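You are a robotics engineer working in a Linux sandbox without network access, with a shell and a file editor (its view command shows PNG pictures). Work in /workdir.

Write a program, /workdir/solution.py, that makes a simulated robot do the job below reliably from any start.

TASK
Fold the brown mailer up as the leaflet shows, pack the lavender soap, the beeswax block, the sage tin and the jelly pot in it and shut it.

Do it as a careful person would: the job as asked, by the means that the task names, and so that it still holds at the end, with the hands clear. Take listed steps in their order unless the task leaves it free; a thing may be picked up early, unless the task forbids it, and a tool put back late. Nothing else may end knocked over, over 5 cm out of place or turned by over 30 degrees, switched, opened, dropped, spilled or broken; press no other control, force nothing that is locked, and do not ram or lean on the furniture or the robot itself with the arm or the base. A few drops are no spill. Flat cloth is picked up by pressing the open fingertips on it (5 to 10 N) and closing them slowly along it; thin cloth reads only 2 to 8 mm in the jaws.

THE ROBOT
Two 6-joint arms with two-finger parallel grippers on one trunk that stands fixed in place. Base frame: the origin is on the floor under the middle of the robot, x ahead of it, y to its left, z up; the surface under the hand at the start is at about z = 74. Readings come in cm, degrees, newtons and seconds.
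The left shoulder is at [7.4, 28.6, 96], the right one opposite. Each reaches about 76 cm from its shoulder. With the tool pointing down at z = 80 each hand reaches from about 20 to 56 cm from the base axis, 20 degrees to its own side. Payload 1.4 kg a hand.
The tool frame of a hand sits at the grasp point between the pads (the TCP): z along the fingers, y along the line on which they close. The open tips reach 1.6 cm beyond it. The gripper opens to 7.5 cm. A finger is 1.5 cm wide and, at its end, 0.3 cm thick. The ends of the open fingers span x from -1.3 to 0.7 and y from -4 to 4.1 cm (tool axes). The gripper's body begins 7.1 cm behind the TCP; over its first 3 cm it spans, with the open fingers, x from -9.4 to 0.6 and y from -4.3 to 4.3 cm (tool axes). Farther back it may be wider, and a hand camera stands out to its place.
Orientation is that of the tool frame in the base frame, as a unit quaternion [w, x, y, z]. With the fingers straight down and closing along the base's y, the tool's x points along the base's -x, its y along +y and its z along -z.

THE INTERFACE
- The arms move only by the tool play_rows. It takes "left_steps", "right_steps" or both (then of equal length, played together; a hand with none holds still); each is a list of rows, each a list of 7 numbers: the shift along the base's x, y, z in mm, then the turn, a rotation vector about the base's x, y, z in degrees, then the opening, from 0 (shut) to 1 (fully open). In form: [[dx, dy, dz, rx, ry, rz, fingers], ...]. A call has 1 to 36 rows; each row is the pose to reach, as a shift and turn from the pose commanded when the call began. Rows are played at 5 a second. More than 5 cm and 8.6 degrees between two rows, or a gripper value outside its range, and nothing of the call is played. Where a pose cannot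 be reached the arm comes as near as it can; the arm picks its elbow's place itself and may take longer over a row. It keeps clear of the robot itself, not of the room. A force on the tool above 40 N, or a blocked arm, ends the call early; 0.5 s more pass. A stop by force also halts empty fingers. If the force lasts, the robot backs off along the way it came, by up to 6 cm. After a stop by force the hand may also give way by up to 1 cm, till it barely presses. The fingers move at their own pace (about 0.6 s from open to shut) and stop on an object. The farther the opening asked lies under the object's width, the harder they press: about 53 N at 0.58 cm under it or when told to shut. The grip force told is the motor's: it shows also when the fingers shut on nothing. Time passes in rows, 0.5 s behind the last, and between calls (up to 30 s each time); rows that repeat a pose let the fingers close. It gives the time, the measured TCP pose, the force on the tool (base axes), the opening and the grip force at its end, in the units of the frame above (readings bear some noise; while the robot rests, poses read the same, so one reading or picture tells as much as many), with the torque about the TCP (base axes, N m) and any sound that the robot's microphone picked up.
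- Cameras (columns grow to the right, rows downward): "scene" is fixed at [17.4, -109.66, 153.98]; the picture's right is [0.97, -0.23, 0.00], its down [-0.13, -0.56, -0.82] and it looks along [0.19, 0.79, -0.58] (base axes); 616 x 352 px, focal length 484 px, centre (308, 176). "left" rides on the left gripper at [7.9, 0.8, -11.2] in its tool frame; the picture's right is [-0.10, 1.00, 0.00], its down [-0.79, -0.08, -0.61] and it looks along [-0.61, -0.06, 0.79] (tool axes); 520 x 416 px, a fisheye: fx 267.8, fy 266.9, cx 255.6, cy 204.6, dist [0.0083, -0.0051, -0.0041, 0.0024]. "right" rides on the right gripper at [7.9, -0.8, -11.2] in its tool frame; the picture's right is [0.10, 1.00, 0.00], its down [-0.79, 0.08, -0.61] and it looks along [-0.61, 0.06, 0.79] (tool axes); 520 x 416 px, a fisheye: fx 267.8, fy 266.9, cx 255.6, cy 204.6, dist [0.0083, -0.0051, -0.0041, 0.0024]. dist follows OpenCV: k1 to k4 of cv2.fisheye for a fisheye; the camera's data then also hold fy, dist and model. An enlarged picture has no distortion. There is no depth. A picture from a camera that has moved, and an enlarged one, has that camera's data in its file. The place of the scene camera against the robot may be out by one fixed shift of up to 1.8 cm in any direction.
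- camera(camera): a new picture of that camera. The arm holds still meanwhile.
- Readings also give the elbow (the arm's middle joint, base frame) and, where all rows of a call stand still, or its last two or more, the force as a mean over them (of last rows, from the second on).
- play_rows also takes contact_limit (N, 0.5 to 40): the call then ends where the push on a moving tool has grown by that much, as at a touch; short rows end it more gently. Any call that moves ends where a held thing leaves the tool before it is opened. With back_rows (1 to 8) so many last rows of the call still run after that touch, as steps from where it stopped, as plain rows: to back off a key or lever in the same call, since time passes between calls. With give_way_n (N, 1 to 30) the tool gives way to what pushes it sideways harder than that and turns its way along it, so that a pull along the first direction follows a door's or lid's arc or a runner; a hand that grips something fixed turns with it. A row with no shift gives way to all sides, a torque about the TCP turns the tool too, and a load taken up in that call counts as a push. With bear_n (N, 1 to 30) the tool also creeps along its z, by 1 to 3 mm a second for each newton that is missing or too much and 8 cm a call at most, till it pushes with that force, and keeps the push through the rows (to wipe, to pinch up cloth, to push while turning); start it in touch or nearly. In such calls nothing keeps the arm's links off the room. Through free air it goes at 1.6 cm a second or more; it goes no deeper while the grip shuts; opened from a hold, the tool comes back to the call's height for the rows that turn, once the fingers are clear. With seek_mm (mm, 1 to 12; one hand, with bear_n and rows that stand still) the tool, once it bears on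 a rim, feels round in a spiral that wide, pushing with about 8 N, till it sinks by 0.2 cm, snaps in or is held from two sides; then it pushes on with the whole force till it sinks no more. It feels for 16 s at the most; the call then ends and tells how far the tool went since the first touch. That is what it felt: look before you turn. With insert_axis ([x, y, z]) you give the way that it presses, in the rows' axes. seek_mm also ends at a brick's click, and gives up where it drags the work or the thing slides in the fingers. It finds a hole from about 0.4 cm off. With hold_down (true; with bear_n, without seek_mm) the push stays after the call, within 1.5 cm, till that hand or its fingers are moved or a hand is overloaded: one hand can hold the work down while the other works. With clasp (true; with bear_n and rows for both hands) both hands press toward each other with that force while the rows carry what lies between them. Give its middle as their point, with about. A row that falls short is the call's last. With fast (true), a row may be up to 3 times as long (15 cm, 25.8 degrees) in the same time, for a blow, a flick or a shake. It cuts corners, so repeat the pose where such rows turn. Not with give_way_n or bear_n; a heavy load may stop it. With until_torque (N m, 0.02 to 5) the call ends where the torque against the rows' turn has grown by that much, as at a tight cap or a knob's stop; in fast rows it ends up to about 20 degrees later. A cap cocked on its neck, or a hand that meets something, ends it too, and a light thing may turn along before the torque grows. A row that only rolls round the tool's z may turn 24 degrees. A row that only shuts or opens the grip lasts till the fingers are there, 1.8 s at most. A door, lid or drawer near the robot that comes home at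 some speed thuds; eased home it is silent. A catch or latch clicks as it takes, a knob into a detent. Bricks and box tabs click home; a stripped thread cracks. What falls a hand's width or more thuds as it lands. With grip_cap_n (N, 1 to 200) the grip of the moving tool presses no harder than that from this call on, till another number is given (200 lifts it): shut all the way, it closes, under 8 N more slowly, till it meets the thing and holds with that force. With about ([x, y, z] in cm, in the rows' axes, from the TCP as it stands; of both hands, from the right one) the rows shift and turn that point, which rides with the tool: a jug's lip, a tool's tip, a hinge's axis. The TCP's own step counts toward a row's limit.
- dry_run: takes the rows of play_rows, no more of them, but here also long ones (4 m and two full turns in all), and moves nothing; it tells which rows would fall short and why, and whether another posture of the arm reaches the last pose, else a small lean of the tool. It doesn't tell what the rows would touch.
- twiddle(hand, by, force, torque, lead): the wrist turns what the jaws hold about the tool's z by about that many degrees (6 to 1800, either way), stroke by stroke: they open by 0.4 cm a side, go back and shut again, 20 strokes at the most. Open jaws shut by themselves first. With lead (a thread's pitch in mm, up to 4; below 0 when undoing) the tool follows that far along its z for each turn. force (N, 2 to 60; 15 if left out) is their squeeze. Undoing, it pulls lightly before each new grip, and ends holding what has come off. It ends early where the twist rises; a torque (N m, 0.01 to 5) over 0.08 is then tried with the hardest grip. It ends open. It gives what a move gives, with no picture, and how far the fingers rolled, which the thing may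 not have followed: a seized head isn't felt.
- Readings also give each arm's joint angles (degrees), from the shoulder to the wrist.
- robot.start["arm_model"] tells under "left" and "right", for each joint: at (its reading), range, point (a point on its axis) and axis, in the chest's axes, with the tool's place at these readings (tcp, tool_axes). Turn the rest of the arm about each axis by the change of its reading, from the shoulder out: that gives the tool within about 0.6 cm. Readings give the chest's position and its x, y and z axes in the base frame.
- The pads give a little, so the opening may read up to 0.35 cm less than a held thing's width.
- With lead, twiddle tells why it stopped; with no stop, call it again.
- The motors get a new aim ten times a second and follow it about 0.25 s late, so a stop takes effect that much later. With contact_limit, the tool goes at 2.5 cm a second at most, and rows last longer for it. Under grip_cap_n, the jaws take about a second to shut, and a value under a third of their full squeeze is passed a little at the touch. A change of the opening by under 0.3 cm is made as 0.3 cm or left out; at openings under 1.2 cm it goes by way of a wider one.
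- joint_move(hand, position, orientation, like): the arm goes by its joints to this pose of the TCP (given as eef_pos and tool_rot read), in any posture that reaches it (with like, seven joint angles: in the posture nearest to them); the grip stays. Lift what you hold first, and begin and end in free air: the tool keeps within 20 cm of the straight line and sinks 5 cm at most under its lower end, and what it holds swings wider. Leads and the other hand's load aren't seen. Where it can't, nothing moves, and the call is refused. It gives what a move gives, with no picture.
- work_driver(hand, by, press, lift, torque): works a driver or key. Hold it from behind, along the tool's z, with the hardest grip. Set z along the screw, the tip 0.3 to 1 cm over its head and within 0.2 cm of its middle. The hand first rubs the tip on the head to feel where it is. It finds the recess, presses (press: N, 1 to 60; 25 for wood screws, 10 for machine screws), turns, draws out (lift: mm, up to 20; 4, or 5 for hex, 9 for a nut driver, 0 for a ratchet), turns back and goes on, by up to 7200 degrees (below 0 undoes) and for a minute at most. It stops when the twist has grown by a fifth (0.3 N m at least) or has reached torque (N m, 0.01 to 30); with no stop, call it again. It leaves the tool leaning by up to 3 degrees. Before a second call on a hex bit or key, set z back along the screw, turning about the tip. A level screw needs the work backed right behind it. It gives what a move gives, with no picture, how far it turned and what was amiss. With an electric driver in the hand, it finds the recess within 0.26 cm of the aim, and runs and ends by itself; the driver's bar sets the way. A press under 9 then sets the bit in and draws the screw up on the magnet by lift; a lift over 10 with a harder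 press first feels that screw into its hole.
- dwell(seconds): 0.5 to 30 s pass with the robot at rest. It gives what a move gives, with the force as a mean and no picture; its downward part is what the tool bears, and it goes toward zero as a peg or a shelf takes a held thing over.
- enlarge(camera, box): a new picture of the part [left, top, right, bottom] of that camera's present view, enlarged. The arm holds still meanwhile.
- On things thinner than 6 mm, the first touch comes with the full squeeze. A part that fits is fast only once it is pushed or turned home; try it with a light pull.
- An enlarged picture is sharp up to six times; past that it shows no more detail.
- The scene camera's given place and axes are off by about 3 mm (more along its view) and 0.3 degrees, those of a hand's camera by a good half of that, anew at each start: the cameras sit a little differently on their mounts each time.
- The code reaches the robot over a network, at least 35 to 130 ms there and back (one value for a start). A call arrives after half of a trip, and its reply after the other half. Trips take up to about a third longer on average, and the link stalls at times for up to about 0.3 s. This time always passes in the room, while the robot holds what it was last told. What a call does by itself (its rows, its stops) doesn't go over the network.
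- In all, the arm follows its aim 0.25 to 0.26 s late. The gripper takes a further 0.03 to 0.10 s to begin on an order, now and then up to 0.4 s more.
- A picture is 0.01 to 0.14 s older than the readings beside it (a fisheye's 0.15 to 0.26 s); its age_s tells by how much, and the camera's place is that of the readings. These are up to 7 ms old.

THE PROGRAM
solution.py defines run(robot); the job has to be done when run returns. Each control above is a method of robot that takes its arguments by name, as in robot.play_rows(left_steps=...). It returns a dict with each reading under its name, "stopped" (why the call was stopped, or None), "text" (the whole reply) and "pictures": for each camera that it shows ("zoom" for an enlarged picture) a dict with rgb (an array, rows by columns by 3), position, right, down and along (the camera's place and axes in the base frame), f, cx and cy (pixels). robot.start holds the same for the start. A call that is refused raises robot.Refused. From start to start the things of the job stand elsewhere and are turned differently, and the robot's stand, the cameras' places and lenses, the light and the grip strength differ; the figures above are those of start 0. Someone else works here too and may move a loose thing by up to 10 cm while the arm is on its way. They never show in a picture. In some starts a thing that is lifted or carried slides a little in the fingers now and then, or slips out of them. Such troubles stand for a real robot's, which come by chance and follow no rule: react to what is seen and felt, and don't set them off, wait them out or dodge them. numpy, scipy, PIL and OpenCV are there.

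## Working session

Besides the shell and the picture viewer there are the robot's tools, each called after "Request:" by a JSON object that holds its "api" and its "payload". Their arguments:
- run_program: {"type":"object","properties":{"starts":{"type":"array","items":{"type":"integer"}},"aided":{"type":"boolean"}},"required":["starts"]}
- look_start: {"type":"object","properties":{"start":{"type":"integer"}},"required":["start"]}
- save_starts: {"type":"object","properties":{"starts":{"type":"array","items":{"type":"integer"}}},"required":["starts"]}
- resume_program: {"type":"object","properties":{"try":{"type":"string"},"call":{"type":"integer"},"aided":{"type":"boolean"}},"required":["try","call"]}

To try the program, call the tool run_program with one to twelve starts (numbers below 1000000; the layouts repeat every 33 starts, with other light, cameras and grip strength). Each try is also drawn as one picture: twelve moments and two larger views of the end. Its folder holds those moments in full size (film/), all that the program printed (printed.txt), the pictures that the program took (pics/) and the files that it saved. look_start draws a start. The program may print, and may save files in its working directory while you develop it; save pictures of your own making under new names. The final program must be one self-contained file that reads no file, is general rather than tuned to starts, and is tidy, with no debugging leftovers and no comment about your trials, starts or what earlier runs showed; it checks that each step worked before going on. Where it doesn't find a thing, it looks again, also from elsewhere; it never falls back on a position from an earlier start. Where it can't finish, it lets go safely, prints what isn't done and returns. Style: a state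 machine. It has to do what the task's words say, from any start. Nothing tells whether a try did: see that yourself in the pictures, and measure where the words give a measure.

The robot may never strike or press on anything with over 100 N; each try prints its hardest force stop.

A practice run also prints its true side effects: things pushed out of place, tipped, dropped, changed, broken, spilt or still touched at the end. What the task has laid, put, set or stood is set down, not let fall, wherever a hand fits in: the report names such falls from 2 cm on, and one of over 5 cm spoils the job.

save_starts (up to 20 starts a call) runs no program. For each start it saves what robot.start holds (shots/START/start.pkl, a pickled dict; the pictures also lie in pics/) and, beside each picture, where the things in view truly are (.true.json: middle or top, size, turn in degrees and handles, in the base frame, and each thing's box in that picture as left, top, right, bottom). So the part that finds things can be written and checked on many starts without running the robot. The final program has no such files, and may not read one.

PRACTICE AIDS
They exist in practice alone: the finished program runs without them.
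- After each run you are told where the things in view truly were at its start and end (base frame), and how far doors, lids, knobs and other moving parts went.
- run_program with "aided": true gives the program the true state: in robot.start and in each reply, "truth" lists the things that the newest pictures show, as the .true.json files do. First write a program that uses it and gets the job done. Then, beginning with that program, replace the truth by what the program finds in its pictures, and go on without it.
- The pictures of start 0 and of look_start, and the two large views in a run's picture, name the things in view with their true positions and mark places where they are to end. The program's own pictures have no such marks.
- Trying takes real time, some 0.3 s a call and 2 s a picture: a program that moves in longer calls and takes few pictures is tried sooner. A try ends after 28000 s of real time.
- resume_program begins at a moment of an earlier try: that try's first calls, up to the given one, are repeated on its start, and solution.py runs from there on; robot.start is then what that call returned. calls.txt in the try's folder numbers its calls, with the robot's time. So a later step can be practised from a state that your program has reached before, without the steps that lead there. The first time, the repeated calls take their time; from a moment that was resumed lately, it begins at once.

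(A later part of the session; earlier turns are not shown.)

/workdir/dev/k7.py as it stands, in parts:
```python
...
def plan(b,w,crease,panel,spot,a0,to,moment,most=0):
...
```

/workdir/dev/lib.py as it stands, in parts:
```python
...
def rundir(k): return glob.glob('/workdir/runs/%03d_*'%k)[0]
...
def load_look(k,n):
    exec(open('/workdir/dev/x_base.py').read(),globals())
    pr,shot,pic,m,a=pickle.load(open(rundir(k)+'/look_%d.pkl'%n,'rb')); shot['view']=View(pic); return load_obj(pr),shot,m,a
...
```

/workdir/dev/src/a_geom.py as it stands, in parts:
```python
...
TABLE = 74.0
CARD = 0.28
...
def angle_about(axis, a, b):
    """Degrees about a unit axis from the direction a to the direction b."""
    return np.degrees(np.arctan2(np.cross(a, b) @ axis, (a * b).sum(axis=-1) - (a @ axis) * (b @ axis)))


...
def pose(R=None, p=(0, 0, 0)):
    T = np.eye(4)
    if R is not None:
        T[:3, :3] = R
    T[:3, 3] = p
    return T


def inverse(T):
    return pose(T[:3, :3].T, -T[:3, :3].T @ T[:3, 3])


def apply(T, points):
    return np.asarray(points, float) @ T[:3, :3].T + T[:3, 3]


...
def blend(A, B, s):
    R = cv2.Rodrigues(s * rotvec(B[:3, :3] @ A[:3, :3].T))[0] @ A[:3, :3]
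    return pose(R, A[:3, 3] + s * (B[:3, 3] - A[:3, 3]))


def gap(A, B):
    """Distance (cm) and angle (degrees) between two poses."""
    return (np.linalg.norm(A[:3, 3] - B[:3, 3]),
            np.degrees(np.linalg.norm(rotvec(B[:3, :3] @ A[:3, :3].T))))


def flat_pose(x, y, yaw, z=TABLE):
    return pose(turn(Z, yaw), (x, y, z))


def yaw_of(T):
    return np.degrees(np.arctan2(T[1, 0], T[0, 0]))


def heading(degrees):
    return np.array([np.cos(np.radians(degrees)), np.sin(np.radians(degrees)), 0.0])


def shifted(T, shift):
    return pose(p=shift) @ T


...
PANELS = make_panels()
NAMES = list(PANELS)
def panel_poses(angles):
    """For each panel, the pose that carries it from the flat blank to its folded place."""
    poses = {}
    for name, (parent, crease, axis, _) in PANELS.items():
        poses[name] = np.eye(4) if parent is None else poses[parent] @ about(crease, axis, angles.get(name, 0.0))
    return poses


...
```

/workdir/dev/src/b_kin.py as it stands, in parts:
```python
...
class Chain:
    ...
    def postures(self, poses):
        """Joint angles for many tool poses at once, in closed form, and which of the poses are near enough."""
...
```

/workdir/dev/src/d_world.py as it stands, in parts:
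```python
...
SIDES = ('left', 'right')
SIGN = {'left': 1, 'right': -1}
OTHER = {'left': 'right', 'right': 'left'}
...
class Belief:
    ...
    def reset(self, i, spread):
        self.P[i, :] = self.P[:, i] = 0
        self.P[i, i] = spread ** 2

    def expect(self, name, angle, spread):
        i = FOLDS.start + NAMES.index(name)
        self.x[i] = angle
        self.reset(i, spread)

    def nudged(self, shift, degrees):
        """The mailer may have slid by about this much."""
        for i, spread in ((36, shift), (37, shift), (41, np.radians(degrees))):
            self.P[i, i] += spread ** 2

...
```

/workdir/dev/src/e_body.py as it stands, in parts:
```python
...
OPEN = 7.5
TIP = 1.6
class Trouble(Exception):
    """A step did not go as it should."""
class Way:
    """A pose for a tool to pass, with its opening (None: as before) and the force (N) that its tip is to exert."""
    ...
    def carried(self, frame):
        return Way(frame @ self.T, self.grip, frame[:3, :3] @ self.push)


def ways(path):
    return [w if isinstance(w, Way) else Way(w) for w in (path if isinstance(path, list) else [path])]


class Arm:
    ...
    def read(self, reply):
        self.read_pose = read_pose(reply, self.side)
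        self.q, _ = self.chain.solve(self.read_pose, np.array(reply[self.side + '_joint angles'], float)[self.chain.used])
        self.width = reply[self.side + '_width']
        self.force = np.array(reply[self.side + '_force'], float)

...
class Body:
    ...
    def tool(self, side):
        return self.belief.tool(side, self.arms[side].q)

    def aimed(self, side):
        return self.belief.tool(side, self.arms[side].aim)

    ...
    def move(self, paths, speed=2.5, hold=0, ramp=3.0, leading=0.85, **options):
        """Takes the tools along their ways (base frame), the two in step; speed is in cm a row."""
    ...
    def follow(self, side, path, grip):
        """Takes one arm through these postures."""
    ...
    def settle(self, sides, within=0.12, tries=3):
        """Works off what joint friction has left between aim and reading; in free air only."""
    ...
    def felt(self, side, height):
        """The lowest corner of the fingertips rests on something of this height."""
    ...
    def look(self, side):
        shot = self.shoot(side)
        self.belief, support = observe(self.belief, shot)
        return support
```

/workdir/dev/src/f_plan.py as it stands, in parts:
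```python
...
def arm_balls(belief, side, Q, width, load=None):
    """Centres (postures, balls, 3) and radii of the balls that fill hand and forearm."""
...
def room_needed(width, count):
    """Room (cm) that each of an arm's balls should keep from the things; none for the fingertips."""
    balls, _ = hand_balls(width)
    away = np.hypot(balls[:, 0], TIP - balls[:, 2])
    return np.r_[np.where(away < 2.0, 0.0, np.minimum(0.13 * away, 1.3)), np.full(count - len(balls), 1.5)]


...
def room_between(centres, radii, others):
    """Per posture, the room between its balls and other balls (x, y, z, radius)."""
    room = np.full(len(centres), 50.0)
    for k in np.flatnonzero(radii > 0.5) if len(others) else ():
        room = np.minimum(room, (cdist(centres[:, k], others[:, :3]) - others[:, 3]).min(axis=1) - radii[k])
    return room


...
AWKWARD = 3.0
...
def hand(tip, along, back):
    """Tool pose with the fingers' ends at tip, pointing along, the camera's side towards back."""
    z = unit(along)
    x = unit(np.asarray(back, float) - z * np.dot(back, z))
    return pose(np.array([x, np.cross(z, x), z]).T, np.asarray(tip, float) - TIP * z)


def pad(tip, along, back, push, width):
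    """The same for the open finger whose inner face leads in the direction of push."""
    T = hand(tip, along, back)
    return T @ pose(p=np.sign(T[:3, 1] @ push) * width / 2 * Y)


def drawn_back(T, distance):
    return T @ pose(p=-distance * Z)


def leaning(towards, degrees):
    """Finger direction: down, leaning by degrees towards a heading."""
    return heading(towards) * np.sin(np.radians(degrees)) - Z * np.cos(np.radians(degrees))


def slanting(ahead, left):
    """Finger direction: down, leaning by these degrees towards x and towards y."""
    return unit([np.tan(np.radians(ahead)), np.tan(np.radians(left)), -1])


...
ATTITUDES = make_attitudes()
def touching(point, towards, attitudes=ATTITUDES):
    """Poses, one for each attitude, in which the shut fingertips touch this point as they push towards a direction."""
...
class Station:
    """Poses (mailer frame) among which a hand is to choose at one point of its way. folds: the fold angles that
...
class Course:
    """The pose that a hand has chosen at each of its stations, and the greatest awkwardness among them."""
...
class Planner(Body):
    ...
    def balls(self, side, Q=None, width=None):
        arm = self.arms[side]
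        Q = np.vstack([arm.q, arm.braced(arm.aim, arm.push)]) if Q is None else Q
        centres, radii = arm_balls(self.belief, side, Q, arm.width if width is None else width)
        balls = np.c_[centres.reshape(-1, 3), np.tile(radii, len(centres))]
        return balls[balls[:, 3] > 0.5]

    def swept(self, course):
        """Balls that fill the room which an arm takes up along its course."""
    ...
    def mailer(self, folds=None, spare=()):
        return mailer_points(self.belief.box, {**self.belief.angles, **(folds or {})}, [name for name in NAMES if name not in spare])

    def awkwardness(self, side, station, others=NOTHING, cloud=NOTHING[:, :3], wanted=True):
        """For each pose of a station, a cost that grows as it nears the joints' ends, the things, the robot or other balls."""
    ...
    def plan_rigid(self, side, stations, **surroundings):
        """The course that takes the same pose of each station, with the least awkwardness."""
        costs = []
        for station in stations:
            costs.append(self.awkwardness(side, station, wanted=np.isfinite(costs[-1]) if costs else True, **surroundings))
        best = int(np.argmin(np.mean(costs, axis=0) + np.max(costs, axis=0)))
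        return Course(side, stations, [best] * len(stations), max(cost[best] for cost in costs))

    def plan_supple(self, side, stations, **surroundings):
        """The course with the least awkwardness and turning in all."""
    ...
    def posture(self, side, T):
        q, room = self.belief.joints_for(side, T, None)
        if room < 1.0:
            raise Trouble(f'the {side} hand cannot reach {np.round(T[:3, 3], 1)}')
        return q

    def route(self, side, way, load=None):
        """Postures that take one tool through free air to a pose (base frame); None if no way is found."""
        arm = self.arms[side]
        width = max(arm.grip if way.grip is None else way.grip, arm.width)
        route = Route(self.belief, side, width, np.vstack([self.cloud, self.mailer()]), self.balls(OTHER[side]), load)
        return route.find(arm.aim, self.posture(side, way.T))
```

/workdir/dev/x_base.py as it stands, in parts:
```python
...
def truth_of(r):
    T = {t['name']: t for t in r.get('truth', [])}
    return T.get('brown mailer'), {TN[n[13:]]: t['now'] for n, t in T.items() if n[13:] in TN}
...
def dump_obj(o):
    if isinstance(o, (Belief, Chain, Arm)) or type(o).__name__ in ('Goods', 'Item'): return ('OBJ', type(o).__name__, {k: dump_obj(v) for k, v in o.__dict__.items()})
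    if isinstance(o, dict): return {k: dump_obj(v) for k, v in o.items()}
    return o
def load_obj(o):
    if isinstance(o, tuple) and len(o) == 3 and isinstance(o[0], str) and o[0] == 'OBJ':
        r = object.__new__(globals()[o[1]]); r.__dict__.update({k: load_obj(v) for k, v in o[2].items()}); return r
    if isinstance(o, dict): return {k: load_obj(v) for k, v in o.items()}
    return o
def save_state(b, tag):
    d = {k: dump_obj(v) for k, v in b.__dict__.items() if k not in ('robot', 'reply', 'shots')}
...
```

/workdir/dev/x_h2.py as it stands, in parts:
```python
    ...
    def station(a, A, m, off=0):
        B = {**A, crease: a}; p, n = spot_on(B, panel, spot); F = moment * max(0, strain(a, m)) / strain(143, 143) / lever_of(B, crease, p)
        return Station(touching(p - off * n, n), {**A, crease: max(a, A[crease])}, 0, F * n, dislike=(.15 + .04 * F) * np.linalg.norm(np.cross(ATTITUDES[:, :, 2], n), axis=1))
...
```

```bash
cd /workdir/dev; cat > src/h_skills.py <<'E'


# ---------------------------------------------------------------- skills of the hands

SUFFIX = {'left': 'L', 'right': 'R'}
MOMENT = {'front': 31, 'back': 31, 'lid': 28, 'tuck': 26, 'fron': 9, 'wing': 17}
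UPRIGHT = ATTITUDES[ATTITUDES[:, 2, 2] < -0.85]
FLOOR_SPOTS = [(u, v, CARD) for u in (-2.5, 0, 2.5) for v in (-6, -3, 0, 3, 6)]


def spot_on(angles, panel, spot):
    """A point on a panel's outer face, and the direction of the push that folds it."""
    T = panel_poses(angles)[panel]
    return apply(T, [*spot, 0]), T[:3, 2]


def crease_of(angles, name):
    T = panel_poses(angles)[name]
    return apply(T, PANELS[name][1]), T[:3, :3] @ PANELS[name][2]


def pinching(spot, directions):
    """Poses (flat blank's frame) that pinch the card at a spot, the fingers pointing in these directions."""
    return np.array([hand(np.r_[spot, CARD / 2] + TIP * heading(a), heading(a), heading(a + b)) for a in directions for b in (90, -90)])


def stages(first, last, step):
    return np.linspace(first, last, 2 + int(abs(last - first) / step))


class Hands(Planner):
    """What the hands can do to the mailer and the goods. Poses are in the mailer's frame."""

    def __init__(self, robot):
        super().__init__(robot)
        self.holder = None
        self.most = dict.fromkeys(NAMES, 0.0)
        self.keep = 0.66

    def here(self, side):
        return inverse(self.belief.box) @ self.tool(side)

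    def meant(self, side):
        return inverse(self.belief.box) @ self.aimed(side)

    def tip(self, side):
        return apply(self.here(side), TIP * Z)

    def go(self, paths, **options):
        return self.move({side: [way.carried(self.belief.box) for way in ways(path)] for side, path in paths.items()}, **options)

    def grip(self, sides, width, **options):
        self.go({side: Way(self.meant(side), width) for side in sides}, hold=3, **options)

    def bring(self, side, way, load=None):
        """Takes a hand to a pose through free air; the other hand makes room if it is idle."""
        way, other = way.carried(self.belief.box), OTHER[side]
        idle = other != self.holder
        centres, radii = arm_balls(self.belief, side, self.posture(side, way.T), OPEN)
        if idle and room_between(centres, radii, self.balls(other))[0] < 5:
            self.retire(other)
        path = self.route(side, way, load)
        if path is None and idle:
            self.retire(other)
            path = self.route(side, way, load)
        if path is None or not self.follow(side, path, self.arms[side].grip if way.grip is None else way.grip):
            raise Trouble(f'no free way for the {side} hand to {np.round(way.T[:3, 3], 1)}')

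    def retire(self, side):
        s = SIGN[side]
        way = Way(hand((31, 29 * s, TABLE + 21), leaning(-50 * s, 28), heading(150 * s)))
        if gap(way.T, self.aimed(side))[0] > 1:
            path = self.route(side, way)
            if path is None or not self.follow(side, path, self.arms[side].grip):
                raise Trouble(f'the {side} hand cannot get out of the way')

    def withdraw(self, sides, distance):
        """Draws the fingers back along their length, as far as the arms reach."""
        paths = {}
        for side in sides:
            poses = np.array([drawn_back(self.aimed(side), d) for d in np.linspace(distance, 0, 10)])
            paths[side] = poses[np.argmax(self.belief.postures(side, poses)[1] > 4)]
        self.move(paths, speed=1.5)

    def approach(self, course):
        self.bring(course.side, course.ways[0])
        self.settle([course.side])
        self.belief.nudged(0.15, 0.5)
        self.watch(course.side)

    def watch(self, side):
        return self.look(side)

    # holding the mailer down

    def plan_hold(self, course, spots, force):
        """How the other hand can press on one of these spots, clear of a course; no stations if it does so already."""
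        side = OTHER[course.side]
        moving = np.vstack([self.mailer(station.folds)[::2] for station in course.stations[::2] + course.stations[-1:]])
        surroundings = dict(others=self.swept(course), cloud=moving)
        if self.holder == side and cdist([self.tip(side)], spots).min() < 2.2:
            cost = self.awkwardness(side, Station([self.meant(side)], push=-force * Z), **surroundings)[0]
            if cost < 1.2:
                return Course(side, [], [], cost)
        poses = np.vstack([touching(np.array(spot), -Z, UPRIGHT) for spot in spots])
        stations = [Station(poses, push=-force * Z, dislike=3 * (1 + poses[:, 2, 2])), Station(shifted(poses, 3 * Z))]
        return self.plan_rigid(side, stations, **surroundings)

    def hold(self, course, force):
        if not course.stations:
            return
        side, (down, above) = course.side, course.ways
        self.let_go()
        self.bring(side, above)
        self.settle([side], 0.3)
        self.watch(side)
        self.go({side: Way(shifted(down.T, -0.1 * Z), None, -4 * Z)}, speed=0.7)
        self.felt(side, apply(self.belief.box @ down.T, TIP * Z)[2] - np.abs(down.T[2, :2]) @ (0.6, 0.3))
        self.go({side: Way(self.here(side), None, -force * Z)})
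        self.holder = side

    def let_go(self):
        if self.holder:
            side, self.holder = self.holder, None
            self.go({side: [self.here(side), shifted(self.here(side), 3 * Z)]}, speed=1.2)

    def prepare(self, options, force=26):
        """Of several (planner of a course, spots to hold), takes one that both hands can do, and gets them there."""
        plans = []
        for planner, spots in options:
            course = planner()
            if course.cost < AWKWARD:
                hold = self.plan_hold(course, spots, force)
                plans.append((max(course.cost, hold.cost), course, hold))
                if plans[-1][0] < 1.0:
                    break
        cost, course, hold = min(plans, key=lambda plan: plan[0], default=(np.inf, None, None))
        if cost >= AWKWARD:
            raise Trouble('the hands find no room')
        self.hold(hold, force)
        self.approach(course)
        return course

    def shove(self, side, path, speed=1.0):
        """One hand pushes along its ways while the holder leans against the level part of the push."""
        paths = {side: path}
        if self.holder:
            T, down = self.meant(self.holder), self.arms[self.holder].push[2]
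            paths[self.holder] = [Way(T, None, (*(-0.6 * way.push[:2]), down)) for way in path]
        if not self.go(paths, speed=speed):
            raise Trouble(f'the {side} hand was stopped')

    # folding

    def rest_of(self, most):
        """The angle to which a crease springs back after it was held at this one."""
        return self.keep * max(most - 14, 0)

    def spring(self, crease, angle):
        """The moment (N cm) with which a crease resists at this angle."""
        full = 9 if 'ear' in crease else MOMENT[crease.rstrip('LR')]
        return full * max(0, angle - self.rest_of(max(angle, self.most[crease]))) / 58

    def finger_station(self, crease, panel, spot, angle, off=0.0, attitudes=ATTITUDES):
        angles = {**self.belief.angles, crease: angle}
        point, towards = spot_on(angles, panel, spot)
        origin, axis = crease_of(angles, crease)
        force = 0 if off else self.spring(crease, angle) / np.linalg.norm(np.cross(axis, point - origin))
        askew = np.linalg.norm(np.cross(attitudes[:, :, 2], towards), axis=1)
        return Station(touching(point - off * towards, towards, attitudes), 0, force * towards, {crease: angle}, dislike=(0.15 + 0.04 * force) * askew)

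    def plan_bend(self, side, crease, panel, spot, to, off):
        marks = stages(self.belief.angles[crease], to, 24)
        behind = self.finger_station(crease, panel, spot, marks[0], off)
        course = self.plan_supple(side, [Station(drawn_back(behind.poses, 4.0)), behind] + [self.finger_station(crease, panel, spot, a) for a in marks])
        course.touch, course.marks = (crease, panel, spot), marks
        return course

    def bend(self, crease, touches, to, dwell=0, off=1.2):
        """Pushes a crease round to an angle with a fingertip. touches: (hand, panel, spot on it, spots to hold)."""
        course = self.prepare([(lambda t=t: self.plan_bend(t[0], crease, t[1], t[2], to, off), t[3]) for t in touches])
        side, marks, turned = course.side, course.marks, ATTITUDES[course.picks[2:]]

        def way(angle, off=0.0):
            k = np.interp(angle, marks, np.arange(len(marks)))
            i = min(int(k), len(marks) - 2)
            attitude = blend(pose(turned[i]), pose(turned[i + 1]), k - i)[:3, :3]
            return self.finger_station(*course.touch, angle, off, attitude[None]).way(0)

        self.go({side: way(marks[0], off)}, speed=1.2)
        self.shove(side, [way(a) for a in stages(marks[0], to, 12)])
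        aim = to
        for _ in range(3):
            angles = {**self.belief.angles, crease: to}
            point, towards = spot_on(angles, *course.touch[1:])
            origin, axis = crease_of(angles, crease)
            contact = self.tip(side) + np.abs(towards @ self.here(side)[:3, :2]) @ (0.6, 0.3) * towards
            got = to + angle_about(axis, point - origin, contact - origin)
            if got > to - 3:
                break
            aim += min(1.2 * (to - got), 12)
            self.shove(side, [way(aim)])
        if dwell:
            self.robot.dwell(seconds=dwell)
        self.most[crease] = max(self.most[crease], got - 2 - (0 if dwell else 0.12 * got))
        rest = min(self.rest_of(self.most[crease]), got)
        self.shove(side, [way(a) for a in stages(to, rest - 3, 12)[1:]] + [way(rest - 3, off)], speed=1.2)
        self.withdraw([side], 4.5)
        self.belief.expect(crease, rest, 7)
        self.belief.nudged(0.3, 1)
        self.watch(side)

    def plan_twist(self, side, panel, spot, directions, steps, **surroundings):
        """A pinch on a panel that can stay as it is through these changes of the folds."""
        grips, angles = pinching(spot, directions), self.belief.angles
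        first, last = panel_poses(angles)[panel] @ grips, panel_poses({**angles, **steps[-1]})[panel] @ grips
        stations = ([Station(drawn_back(first, 4.5), 3.0), Station(first, 3.0, spare=(panel,))]
                    + [Station(panel_poses({**angles, **folds})[panel] @ grips, CARD, folds=folds, spare=(panel,)) for folds in steps]
                    + [Station(drawn_back(last, 4.0), 2.0, folds=steps[-1], spare=(panel,))])
        course = self.plan_rigid(side, stations, **surroundings)
        course.panel, course.pinch = panel, grips[course.picks[0]]
        return course

    def twist(self, courses, steps, **options):
        self.go({c.side: [panel_poses({**self.belief.angles, **folds})[c.panel] @ c.pinch for folds in steps] for c in courses}, speed=1.2, **options)

    def seize(self, courses):
        for course in courses:
            self.approach(course)
        self.twist(courses, [{}])
        self.settle([course.side for course in courses], 0.2)
        self.grip([course.side for course in courses], 0)

    def release(self, courses):
        self.grip([course.side for course in courses], 2.0)
        self.withdraw([course.side for course in courses], 5.0)

    def plan_roll(self, side):
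        """The inner finger leads the flap over the ears; the outer one then comes down outside, and the two squeeze."""
        s, (outer, top, inner) = SIGN[side], (name + SUFFIX[side] for name in ('outer', 'top', 'inner'))
        first, stations = self.belief.angles[outer], []
        for raised, rolled, lean, width, force, reach in (
                (first - 14, 4, 35, 0, 0, 8), (first - 8, 4, 35, 0, 0, 4.3), (60, 8, 32, 0, 1.5, 4.3), (88, 18, 28, 0, 3, 4.3),
                (90, 35, 22, 0, 4, 4.3), (90, 55, 15, 0, 4.5, 4.3), (90, 72, 8, 3, 5, 4.3), (90, 88, 0, 6.8, 5, 4.3),
                (90, 105, 0, 6.2, 4, 4.3), (90, 120, 0, 5, 4, 4.3), (90, 135, 0, 4.1, 4, 4.3), (90, 150, 0, 3.1, 4, 4.3),
                (90, 165, 0, 2.1, 2, 4.3), (90, 180, 0, 0.9, 0, 4.3)):
            folds = {outer: raised, top: min(0.75 * rolled, 90), inner: rolled - min(0.75 * rolled, 90)}
            T = panel_poses(folds)[inner]
            push = force * (T[:3, 2] - s * T[:3, 1] * np.interp(raised + rolled, (150, 200), (0.4, 0)))
            poses = [pad(apply(T, (u, s * (16.81 + reach), -0.15)), slanting(ahead, -lean * s), -X, s * Y, width)
                     for u in (-1.5, -0.5, 0.5) for ahead in (16, 22, 28, 34, 40)]
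            stations.append(Station(poses, width, push, folds, (outer, top, inner, 'frontear' + SUFFIX[side], 'backear' + SUFFIX[side])))
        return self.plan_rigid(side, stations)

    def roll(self, side):
        course = self.prepare([(lambda: self.plan_roll(side), FLOOR_SPOTS)])
        self.shove(side, course.ways[1:], speed=0.8)
        self.grip([side], 0.3)
        self.grip([side], 3.0)
        self.go({side: shifted(self.meant(side), 7.5 * Z)}, speed=1.5)
        for name in ('outer', 'top', 'inner'):
            self.belief.expect(name + SUFFIX[side], 90, 2.5)
E
cat > x_t.py <<'E'
import inspect, time
def describe(T):
    z = T[:3, 2]; return '(%d %d c%d)' % (np.degrees(np.arctan2(z[0], -z[2])), np.degrees(np.arctan2(z[1], -z[2])), yaw_of(T))
SEEN = {}
def changes(b):
    m, a = truth_of(b.robot.last); out = []
    if m:
        p = (*m['centre'][:2], m['yaw'] + 90, m['tilt'])
        if np.abs(np.subtract(p, SEEN.get('box', (0,) * 4)) * (1, 1, .2, .2)).max() > .25: SEEN['box'] = p; out.append('BOX %.1f %.1f %d t%d' % p)
    for k, v in a.items():
        if abs(v - SEEN.get(k, 0)) > 1.9: SEEN[k] = v; out.append('%s %d' % (k, round(v)))
    for t in b.robot.last.get('truth', []):
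        if not t['name'].startswith('brown') and 'centre' in t:
            p = (*t['centre'], t.get('tilt', 0))
            if np.abs(np.subtract(p, SEEN.get(t['name'], (0,) * 4)) * (1, 1, 1, .1)).max() > .3:
                SEEN[t['name']] = p; out.append('%s %s t%d' % (t['name'].split()[1].upper(), apply(inverse(b.belief.box), t['centre']), p[3]))
    snd = [l[:90] for l in b.robot.last['text'].split('\n') if re.search('sound|heard|reach|would|click', l)]
    return ' '.join(out + snd + ([str(b.robot.last['stopped'])[:90]] if b.robot.last['stopped'] else []))
def caller():
    return '<'.join('%s' % f.function for f in inspect.stack(0)[2:7] if f.function not in ('go', 'shove', 'move', 'w', 'bring', 'prepare', 'approach', '<lambda>', 'watch'))[:22]
def traced(cls, name, after):
    f = getattr(cls, name)
    def w(self, *a, **k):
        t = time.process_time(); r = f(self, *a, **k); after(self, r, time.process_time() - t, *a); return r
    setattr(cls, name, w)
def _move(b, r, t, paths):
    Bi = inverse(b.belief.box); s = ''
    for h in paths:
        if h == getattr(b, 'holder', None) and len(paths) > 1: continue
        p = apply(Bi @ b.tool(h), TIP * Z); s += ' %s%s lag%s F%s w%.1f' % (h[0], p, apply(Bi @ b.aimed(h), TIP * Z) - p, np.round(b.arms[h].force).astype(int), b.arms[h].width)
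    say('#%d' % b.robot.n, caller() + re.sub(r' +', ' ', s).replace('[ ', '[').replace(' ]', ']'), '|', changes(b))
def _follow(b, r, t, side, *a):
    c = changes(b)
    if c or not r: say('#%d' % b.robot.n, 'TRAVEL', side, r, c)
def _plan(b, c, t, side, *a): say('   plan', caller(), side[0], '%.1f' % c.cost, '%.0fs' % t, describe(c.ways[0].T), describe(c.ways[-1].T), apply(c.ways[0].T, TIP * Z))
def _route(b, r, t, side, *a):
    if r is None or t > 8: say('   route', side, r is not None, '%.0fs' % t)
traced(Body, 'move', _move); traced(Body, 'follow', _follow); traced(Planner, 'plan_rigid', _plan); traced(Planner, 'plan_supple', _plan); traced(Planner, 'route', _route)
def sync(b, spread=1.5):
    m, a = truth_of(b.robot.last)
    for k, v in a.items(): b.belief.expect(k, v, spread if abs(v) > 1 else .2)
def truth_box(b):
    m, a = truth_of(b.robot.last)
    if m:
        b.belief.box = flat_pose(m['centre'][0], m['centre'][1], m['yaw'] + 90)
        for i, s in ((36, .15), (37, .15), (41, .008)): b.belief.reset(i, s)
    sync(b)
def truth_things(b):
    for t in b.robot.last.get('truth', []):
        for g in b.things:
            if g.name == t['name']: g.pose = flat_pose(*t['centre'][:2], t['yaw'], t['centre'][2] - g.size[2] / 2)
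E
python3 - <<'E'
s=open('/workdir/dev/x_base.py').read()
s=s.replace("type(o).__name__ in ('Goods', 'Item')","isinstance(o, Thing)").replace("    if isinstance(o, dict): return {k: dump_obj(v) for k, v in o.items()}\n","    if isinstance(o, dict): return {k: dump_obj(v) for k, v in o.items()}\n    if isinstance(o, list): return [dump_obj(v) for v in o]\n").replace("    if isinstance(o, dict): return {k: load_obj(v) for k, v in o.items()}\n","    if isinstance(o, dict): return {k: load_obj(v) for k, v in o.items()}\n    if isinstance(o, list): return [load_obj(v) for v in o]\n")
open('/workdir/dev/x_base.py','w').write(s)
E
cat > off.py <<'E'
from lib import *
import base64,zlib,time
for f in ('x_base.py','x_t.py'): exec(open(f).read())
np.set_printoptions(precision=1,suppress=True,linewidth=200)
def say(*a): print(*a)
def offline(k,tag,cls=None):
    d,n,last=pickle.load(open(rundir(k)+'/state_%s.pkl'%tag,'rb')); b=object.__new__(cls or Hands); b.__dict__.update({k: load_obj(v) for k, v in d.items()})
    if not hasattr(b,'cloud'): b.cloud=np.array([[200.,0,0]]); b.holder=None; b.most=dict.fromkeys(NAMES,0.); b.keep=.66
    return b
def explain(b,c,**kw):
    for st,i in zip(c.stations,c.picks):
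        Q,room=b.belief.postures(c.side,b.belief.box@st.poses[i:i+1]); C,r=arm_balls(b.belief,c.side,Q,st.grip); need=room_needed(st.grip,len(r))
        f=np.minimum(cKDTree(b.mailer(st.folds,st.spare)).query(C[0])[0]-.14,C[0,:,2]-TABLE)-r; k=np.argmin(np.where(need>0,f/np.maximum(need,.01),99))
        print('    ',{a:round(x) for a,x in st.folds.items()},describe(st.poses[i]),'q',Q[0].round().astype(int),'room %d'%room[0],'free %.1f/%.1f at'%(f[k],need[k]),apply(inverse(b.belief.box),C[0,k]),'cost %.1f'%b.awkwardness(c.side,st,**kw)[i])
E
cat > o1.py <<'E'
from off import *
b=offline(58,'c'); b.belief.box=flat_pose(43.5,0,0)
for k,v in dict(back=87,front=88,outerL=40,topL=2,innerL=2,outerR=90,topR=90,innerR=90,wingL=0,wingR=0,lid=0).items(): b.belief.expect(k,v,1)
c=b.plan_roll('left'); h=b.plan_hold(c,FLOOR_SPOTS,26)
for k in ('outerL','topL','innerL'): b.belief.expect(k,90,1)
mid=apply(b.belief.box,np.array([(u,0,z) for u in range(-30,20) for z in range(0,50)]))
for x in (41,43.5,46):
  b.belief.box=flat_pose(x,0,0)
  for side in SIDES:
    s=SIGN[side]; w='wing'+SUFFIX[side]
    steps=[{'wingL':a,'wingR':a} for a in (30,60,95)]+[{'wingL':93,'wingR':93,'lid':a} for a in (20,35,50)]
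    c=b.plan_twist(side,w,(21.3,12*s),[s*a for a in range(150,275,10)],steps,cloud=mid)
    if x==43.5 and s>0: explain(b,c)
b.belief.box=flat_pose(43.5,0,0)
for k,v in dict(wingL=90,wingR=90,lid=45).items(): b.belief.expect(k,v,1)
for to in (95,130):
  for side in SIDES:
    s=SIGN[side]
    c=b.plan_twist(side,'tuck',(27.4,6.5*s),[s*a for a in range(180,320,10)],[{'tuck':a} for a in (*stages(0,to,35)[1:],.6*to)])
    if s>0: explain(b,c)
E
python3 o1.py
```

```text
   plan plan_roll<<module> l 0.0 0s (28 -35 c-165) (28 0 c180) [-1.5 23.2  7. ]
   plan plan_hold<<module> r 2.0 3s (16 26 c176) (16 26 c176) [-2.5  0.   0.6]
   plan plan_twist<<module> l inf 0s (-3 30 c-91) (17 -1 c2) [ 7.1 10.6 17.8]
   plan plan_twist<<module> r inf 0s (-3 -30 c-88) (17 1 c177) [  7.1 -10.6  17.8]
   plan plan_twist<<module> l inf 0s (-3 30 c-91) (17 -1 c2) [ 7.1 10.6 17.8]
     {} (-3 30 c-91) q [ 29  68  13 113 114 123] room -90 free -0.3/0.9 at [ 7.8  8.6 23. ] cost inf
     {} (-3 30 c-91) q [ 27  71  13 109 114 120] room -90 free -2.1/1.3 at [ 7.1 -0.4 21. ] cost inf
     {'wingL': 30, 'wingR': 30} (-19 26 c-61) q [ 27  72  13 119 104 150] room -90 free -0.6/1.3 at [ 7.3  7.4 24.5] cost inf
     {'wingL': 60, 'wingR': 60} (-29 16 c-30) q [ 26  73  13 123  90 176] room -90 free -0.1/1.3 at [ 7.6  8.4 24.3] cost inf
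     {'wingL': 95, 'wingR': 95} (-32 -2 c5) q [  25   72   13  120   73 -154] room -90 free -0.2/1.2 at [ 6.1  6.3 21.5] cost inf
     {'wingL': 93, 'wingR': 93, 'lid': 20} (-12 -1 c2) q [  31   37   76   73   81 -147] room -29 free -1.1/1.2 at [ 2.   7.6 21.4] cost inf
     {'wingL': 93, 'wingR': 93, 'lid': 35} (2 -1 c2) q [  36   24  102   47   89 -142] room -23 free -1.1/1.2 at [-1.7  7.6 19.8] cost inf
     {'wingL': 93, 'wingR': 93, 'lid': 50} (17 -1 c2) q [  41   18  122   22   99 -138] room -19 free -1.1/1.2 at [-4.9  7.6 17.2] cost inf
     {'wingL': 93, 'wingR': 93, 'lid': 50} (17 -1 c2) q [  42   12  120   30   99 -136] room -18 free -0.6/0.6 at [-4.3  7.  16.8] cost inf
   plan plan_twist<<module> r inf 0s (-3 -30 c-88) (17 1 c177) [  7.1 -10.6  17.8]
   plan plan_twist<<module> l inf 0s (-3 30 c-91) (17 -1 c2) [ 7.1 10.6 17.8]
   plan plan_twist<<module> r inf 0s (-3 -30 c-88) (17 1 c177) [  7.1 -10.6  17.8]
   plan plan_twist<<module> l inf 0s (41 0 c-90) (98 179 c-90) [-5.5  6.5 19.7]
     {} (41 0 c-90) q [ 46  -8 130  21 118 128] room -10 free 8.4/1.2 at [-12.4   7.   25.8] cost inf
     {} (41 0 c-90) q [ 42   0 132  10 115 124] room -5 free 8.9/1.3 at [-9.2 13.2 20. ] cost inf
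     {'tuck': 32} (73 0 c-90) q [ 51  14 158 -61 137 109] room 8 free 7.1/1.0 at [-9.  11.9 16.2] cost 0.7
     {'tuck': 63} (105 179 c-90) q [  51   71  145 -154  138   72] room -65 free 2.7/1.5 at [-24.7  16.3   7.1] cost inf
     {'tuck': 95} (137 180 c-90) q [  42   95  109 -174  116   57] room -85 free -9.6/1.5 at [-18.   13.9  -5.2] cost inf
     {'tuck': 57} (98 179 c-90) q [  52   63  151 -143  140   79] room -54 free 5.9/1.5 at [-25.3  16.7  10.3] cost inf
     {'tuck': 57} (98 179 c-90) q [  60   69  153 -154  148   75] room -66 free 4.9/1.5 at [-28.4  17.2   9.3] cost inf
   plan plan_twist<<module> r inf 0s (41 0 c-90) (98 -179 c-90) [-5.5 -6.5 19.7]
   plan plan_twist<<module> l inf 0s (41 0 c-90) (119 180 c-90) [-5.5  6.5 19.7]
     {} (41 0 c-90) q [ 46  -8 130  21 118 128] room -10 free 8.4/1.2 at [-12.4   7.   25.8] cost inf
     {} (41 0 c-90) q [ 42   0 132  10 115 124] room -5 free 8.9/1.3 at [-9.2 13.2 20. ] cost inf
     {'tuck': 32} (74 0 c-90) q [ 51  15 159 -64 138 109] room 9 free 7.1/1.0 at [-9.  11.9 16.1] cost 0.7
     {'tuck': 65} (106 179 c-90) q [  51   73  143 -156  137   71] room -68 free 1.9/1.5 at [-24.5  16.2   6.3] cost inf
     {'tuck': 98} (139 180 c-90) q [  41   96  106 -174  114   57] room -86 free -10.3/1.5 at [-17.2  13.7  -5.9] cost inf
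     {'tuck': 130} (172 180 c-90) q [  31  112   61 -170   93   60] room -82 free -15.9/1.5 at [ -5.   11.5 -11.5] cost inf
     {'tuck': 78} (119 180 c-90) q [  48   85  129 -168  129   62] room -80 free -3.8/1.5 at [-22.3  15.2   0.6] cost inf
     {'tuck': 78} (119 180 c-90) q [  54   92  127 -177  134   56] room -89 free -6.1/1.5 at [-25.1  15.3  -1.7] cost inf
   plan plan_twist<<module> r inf 0s (41 0 c-90) (119 -180 c-90) [-5.5 -6.5 19.7]
```

```bash
cd /workdir/dev; cat >> off.py <<'E'
def table(b,c,labels,**kw):
    C=np.array([b.awkwardness(c.side,st,**kw) for st in c.stations]).T
    R=np.array([b.belief.postures(c.side,b.belief.box@st.poses)[1] for st in c.stations]).T
    for l,row,r in zip(labels,C,R):
        if np.isfinite(row).sum()>=len(row)//2-1: print(l,' '.join('%5.1f'%x if np.isfinite(x) else ('  j%2d'%min(-q,99) if q<=3 else '  hit') for x,q in zip(row,r)))
E
cat > o1.py <<'E'
from off import *
b=offline(58,'c'); b.belief.box=flat_pose(43.5,0,0)
for k,v in dict(back=87,front=88,outerL=90,topL=90,innerL=90,outerR=90,topR=90,innerR=90,wingL=0,wingR=0,lid=0).items(): b.belief.expect(k,v,1)
side='left'; s=1; w='wingL'
steps=[{'wingL':a,'wingR':a} for a in (30,60,95)]+[{'wingL':93,'wingR':93,'lid':a} for a in (20,35,50)]
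D=range(150,305,15)
c=b.plan_twist(side,w,(20.8,12.4*s),D,steps); table(b,c,[(a,f) for a in D for f in '+-'])
D=range(180,320,15)
for lid,w in ((0,0),(45,90)):
  for k,v in dict(wingL=w,wingR=w,lid=lid).items(): b.belief.expect(k,v,1)
  c=b.plan_twist(side,'tuck',(27.4,6.5*s),D,[{'tuck':a} for a in (30,60,90,110,130,70)]); table(b,c,[(a,f) for a in D for f in '+-'])
E
python3 o1.py
```

```text
   plan plan_twist<<module> l inf 0s (-3 30 c-91) (17 -1 c2) [ 7.  11.  17.3]
(210, '-')   0.1   0.2   hit   hit   hit   hit   hit  19.7   1.7
(225, '-')   0.0   0.0   0.0   0.1   0.8   0.7   0.8   j29   j36
(240, '-')   0.0   0.0   0.0   0.0   0.0   0.0   j22   j63   j74
(255, '-')   0.3   0.3   0.0   0.0   0.0   j16   j58   j80   j88
   plan plan_twist<<module> l inf 0s (-3 0 c-90) (66 0 c-90) [ 7.4  6.5 24.3]
(180, '+')   j90   j90   j-1   1.1   j 0   j43   j63   0.4   0.7
(180, '-')   j90   j90   0.0   0.0   0.5   j34   j54   0.0   0.0
(195, '+')   j 4   0.7   0.9   0.3   j 3   j40   j59   0.1   0.1
(195, '-')   j90   j90   0.0   0.0   2.3   j35   j54   0.0   0.0
(210, '+')   0.3   0.4   0.4   0.1   j 3   j35   j53   0.1   0.1
(210, '-')   j90   0.4   0.0   0.0   j 2   j36   j53   0.0   0.0
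(225, '+')   0.1   0.3   0.3   0.1   j 0   j27   j45   0.1   0.0
(225, '-')   0.2   0.0   0.0   0.0   j 4   j35   j51   0.0   0.0
(240, '+')   0.1   0.5   1.4   1.3   hit   j17   j34   1.8   0.0
(240, '-')   0.0   0.0   0.0   0.0   j 4   j30   j45   0.0   0.0
(255, '-')   0.3   0.2   0.1   0.0   j 0   j21   j34   0.0   0.1
(270, '-')   j 0   1.5   1.1   0.9   j-2   j 1   j 8   0.9   j-1
   plan plan_twist<<module> l inf 0s (41 0 c-90) (111 180 c-90) [-5.5  6.5 19.7]
(180, '-')   0.0   0.0   0.0   j46   j73   j73   j61   j61   j71
(195, '-')   0.0   0.0   0.0   j47   j72   j74   j68   j60   j70
(210, '+')   0.4   0.6   1.1   j55   j76   j81   j84   j65   j78
(210, '-')   0.0   0.0   0.2   j51   j72   j74   j71   j62   j74
(225, '+')   0.1   0.3   2.2   j46   j69   j77   j83   j56   j68
(225, '-')   0.0   0.0   1.3   j54   j71   j73   j73   j63   j76
(240, '+')   0.1   0.3   2.1   j34   j58   j69   j78   j44   j54
(255, '+')   0.2   0.9   2.6   j21   j42   j53   j63   j28   j37
(300, '-')   j70   j77   j49   j12  19.1  48.5  40.9   j 0   j 9
```

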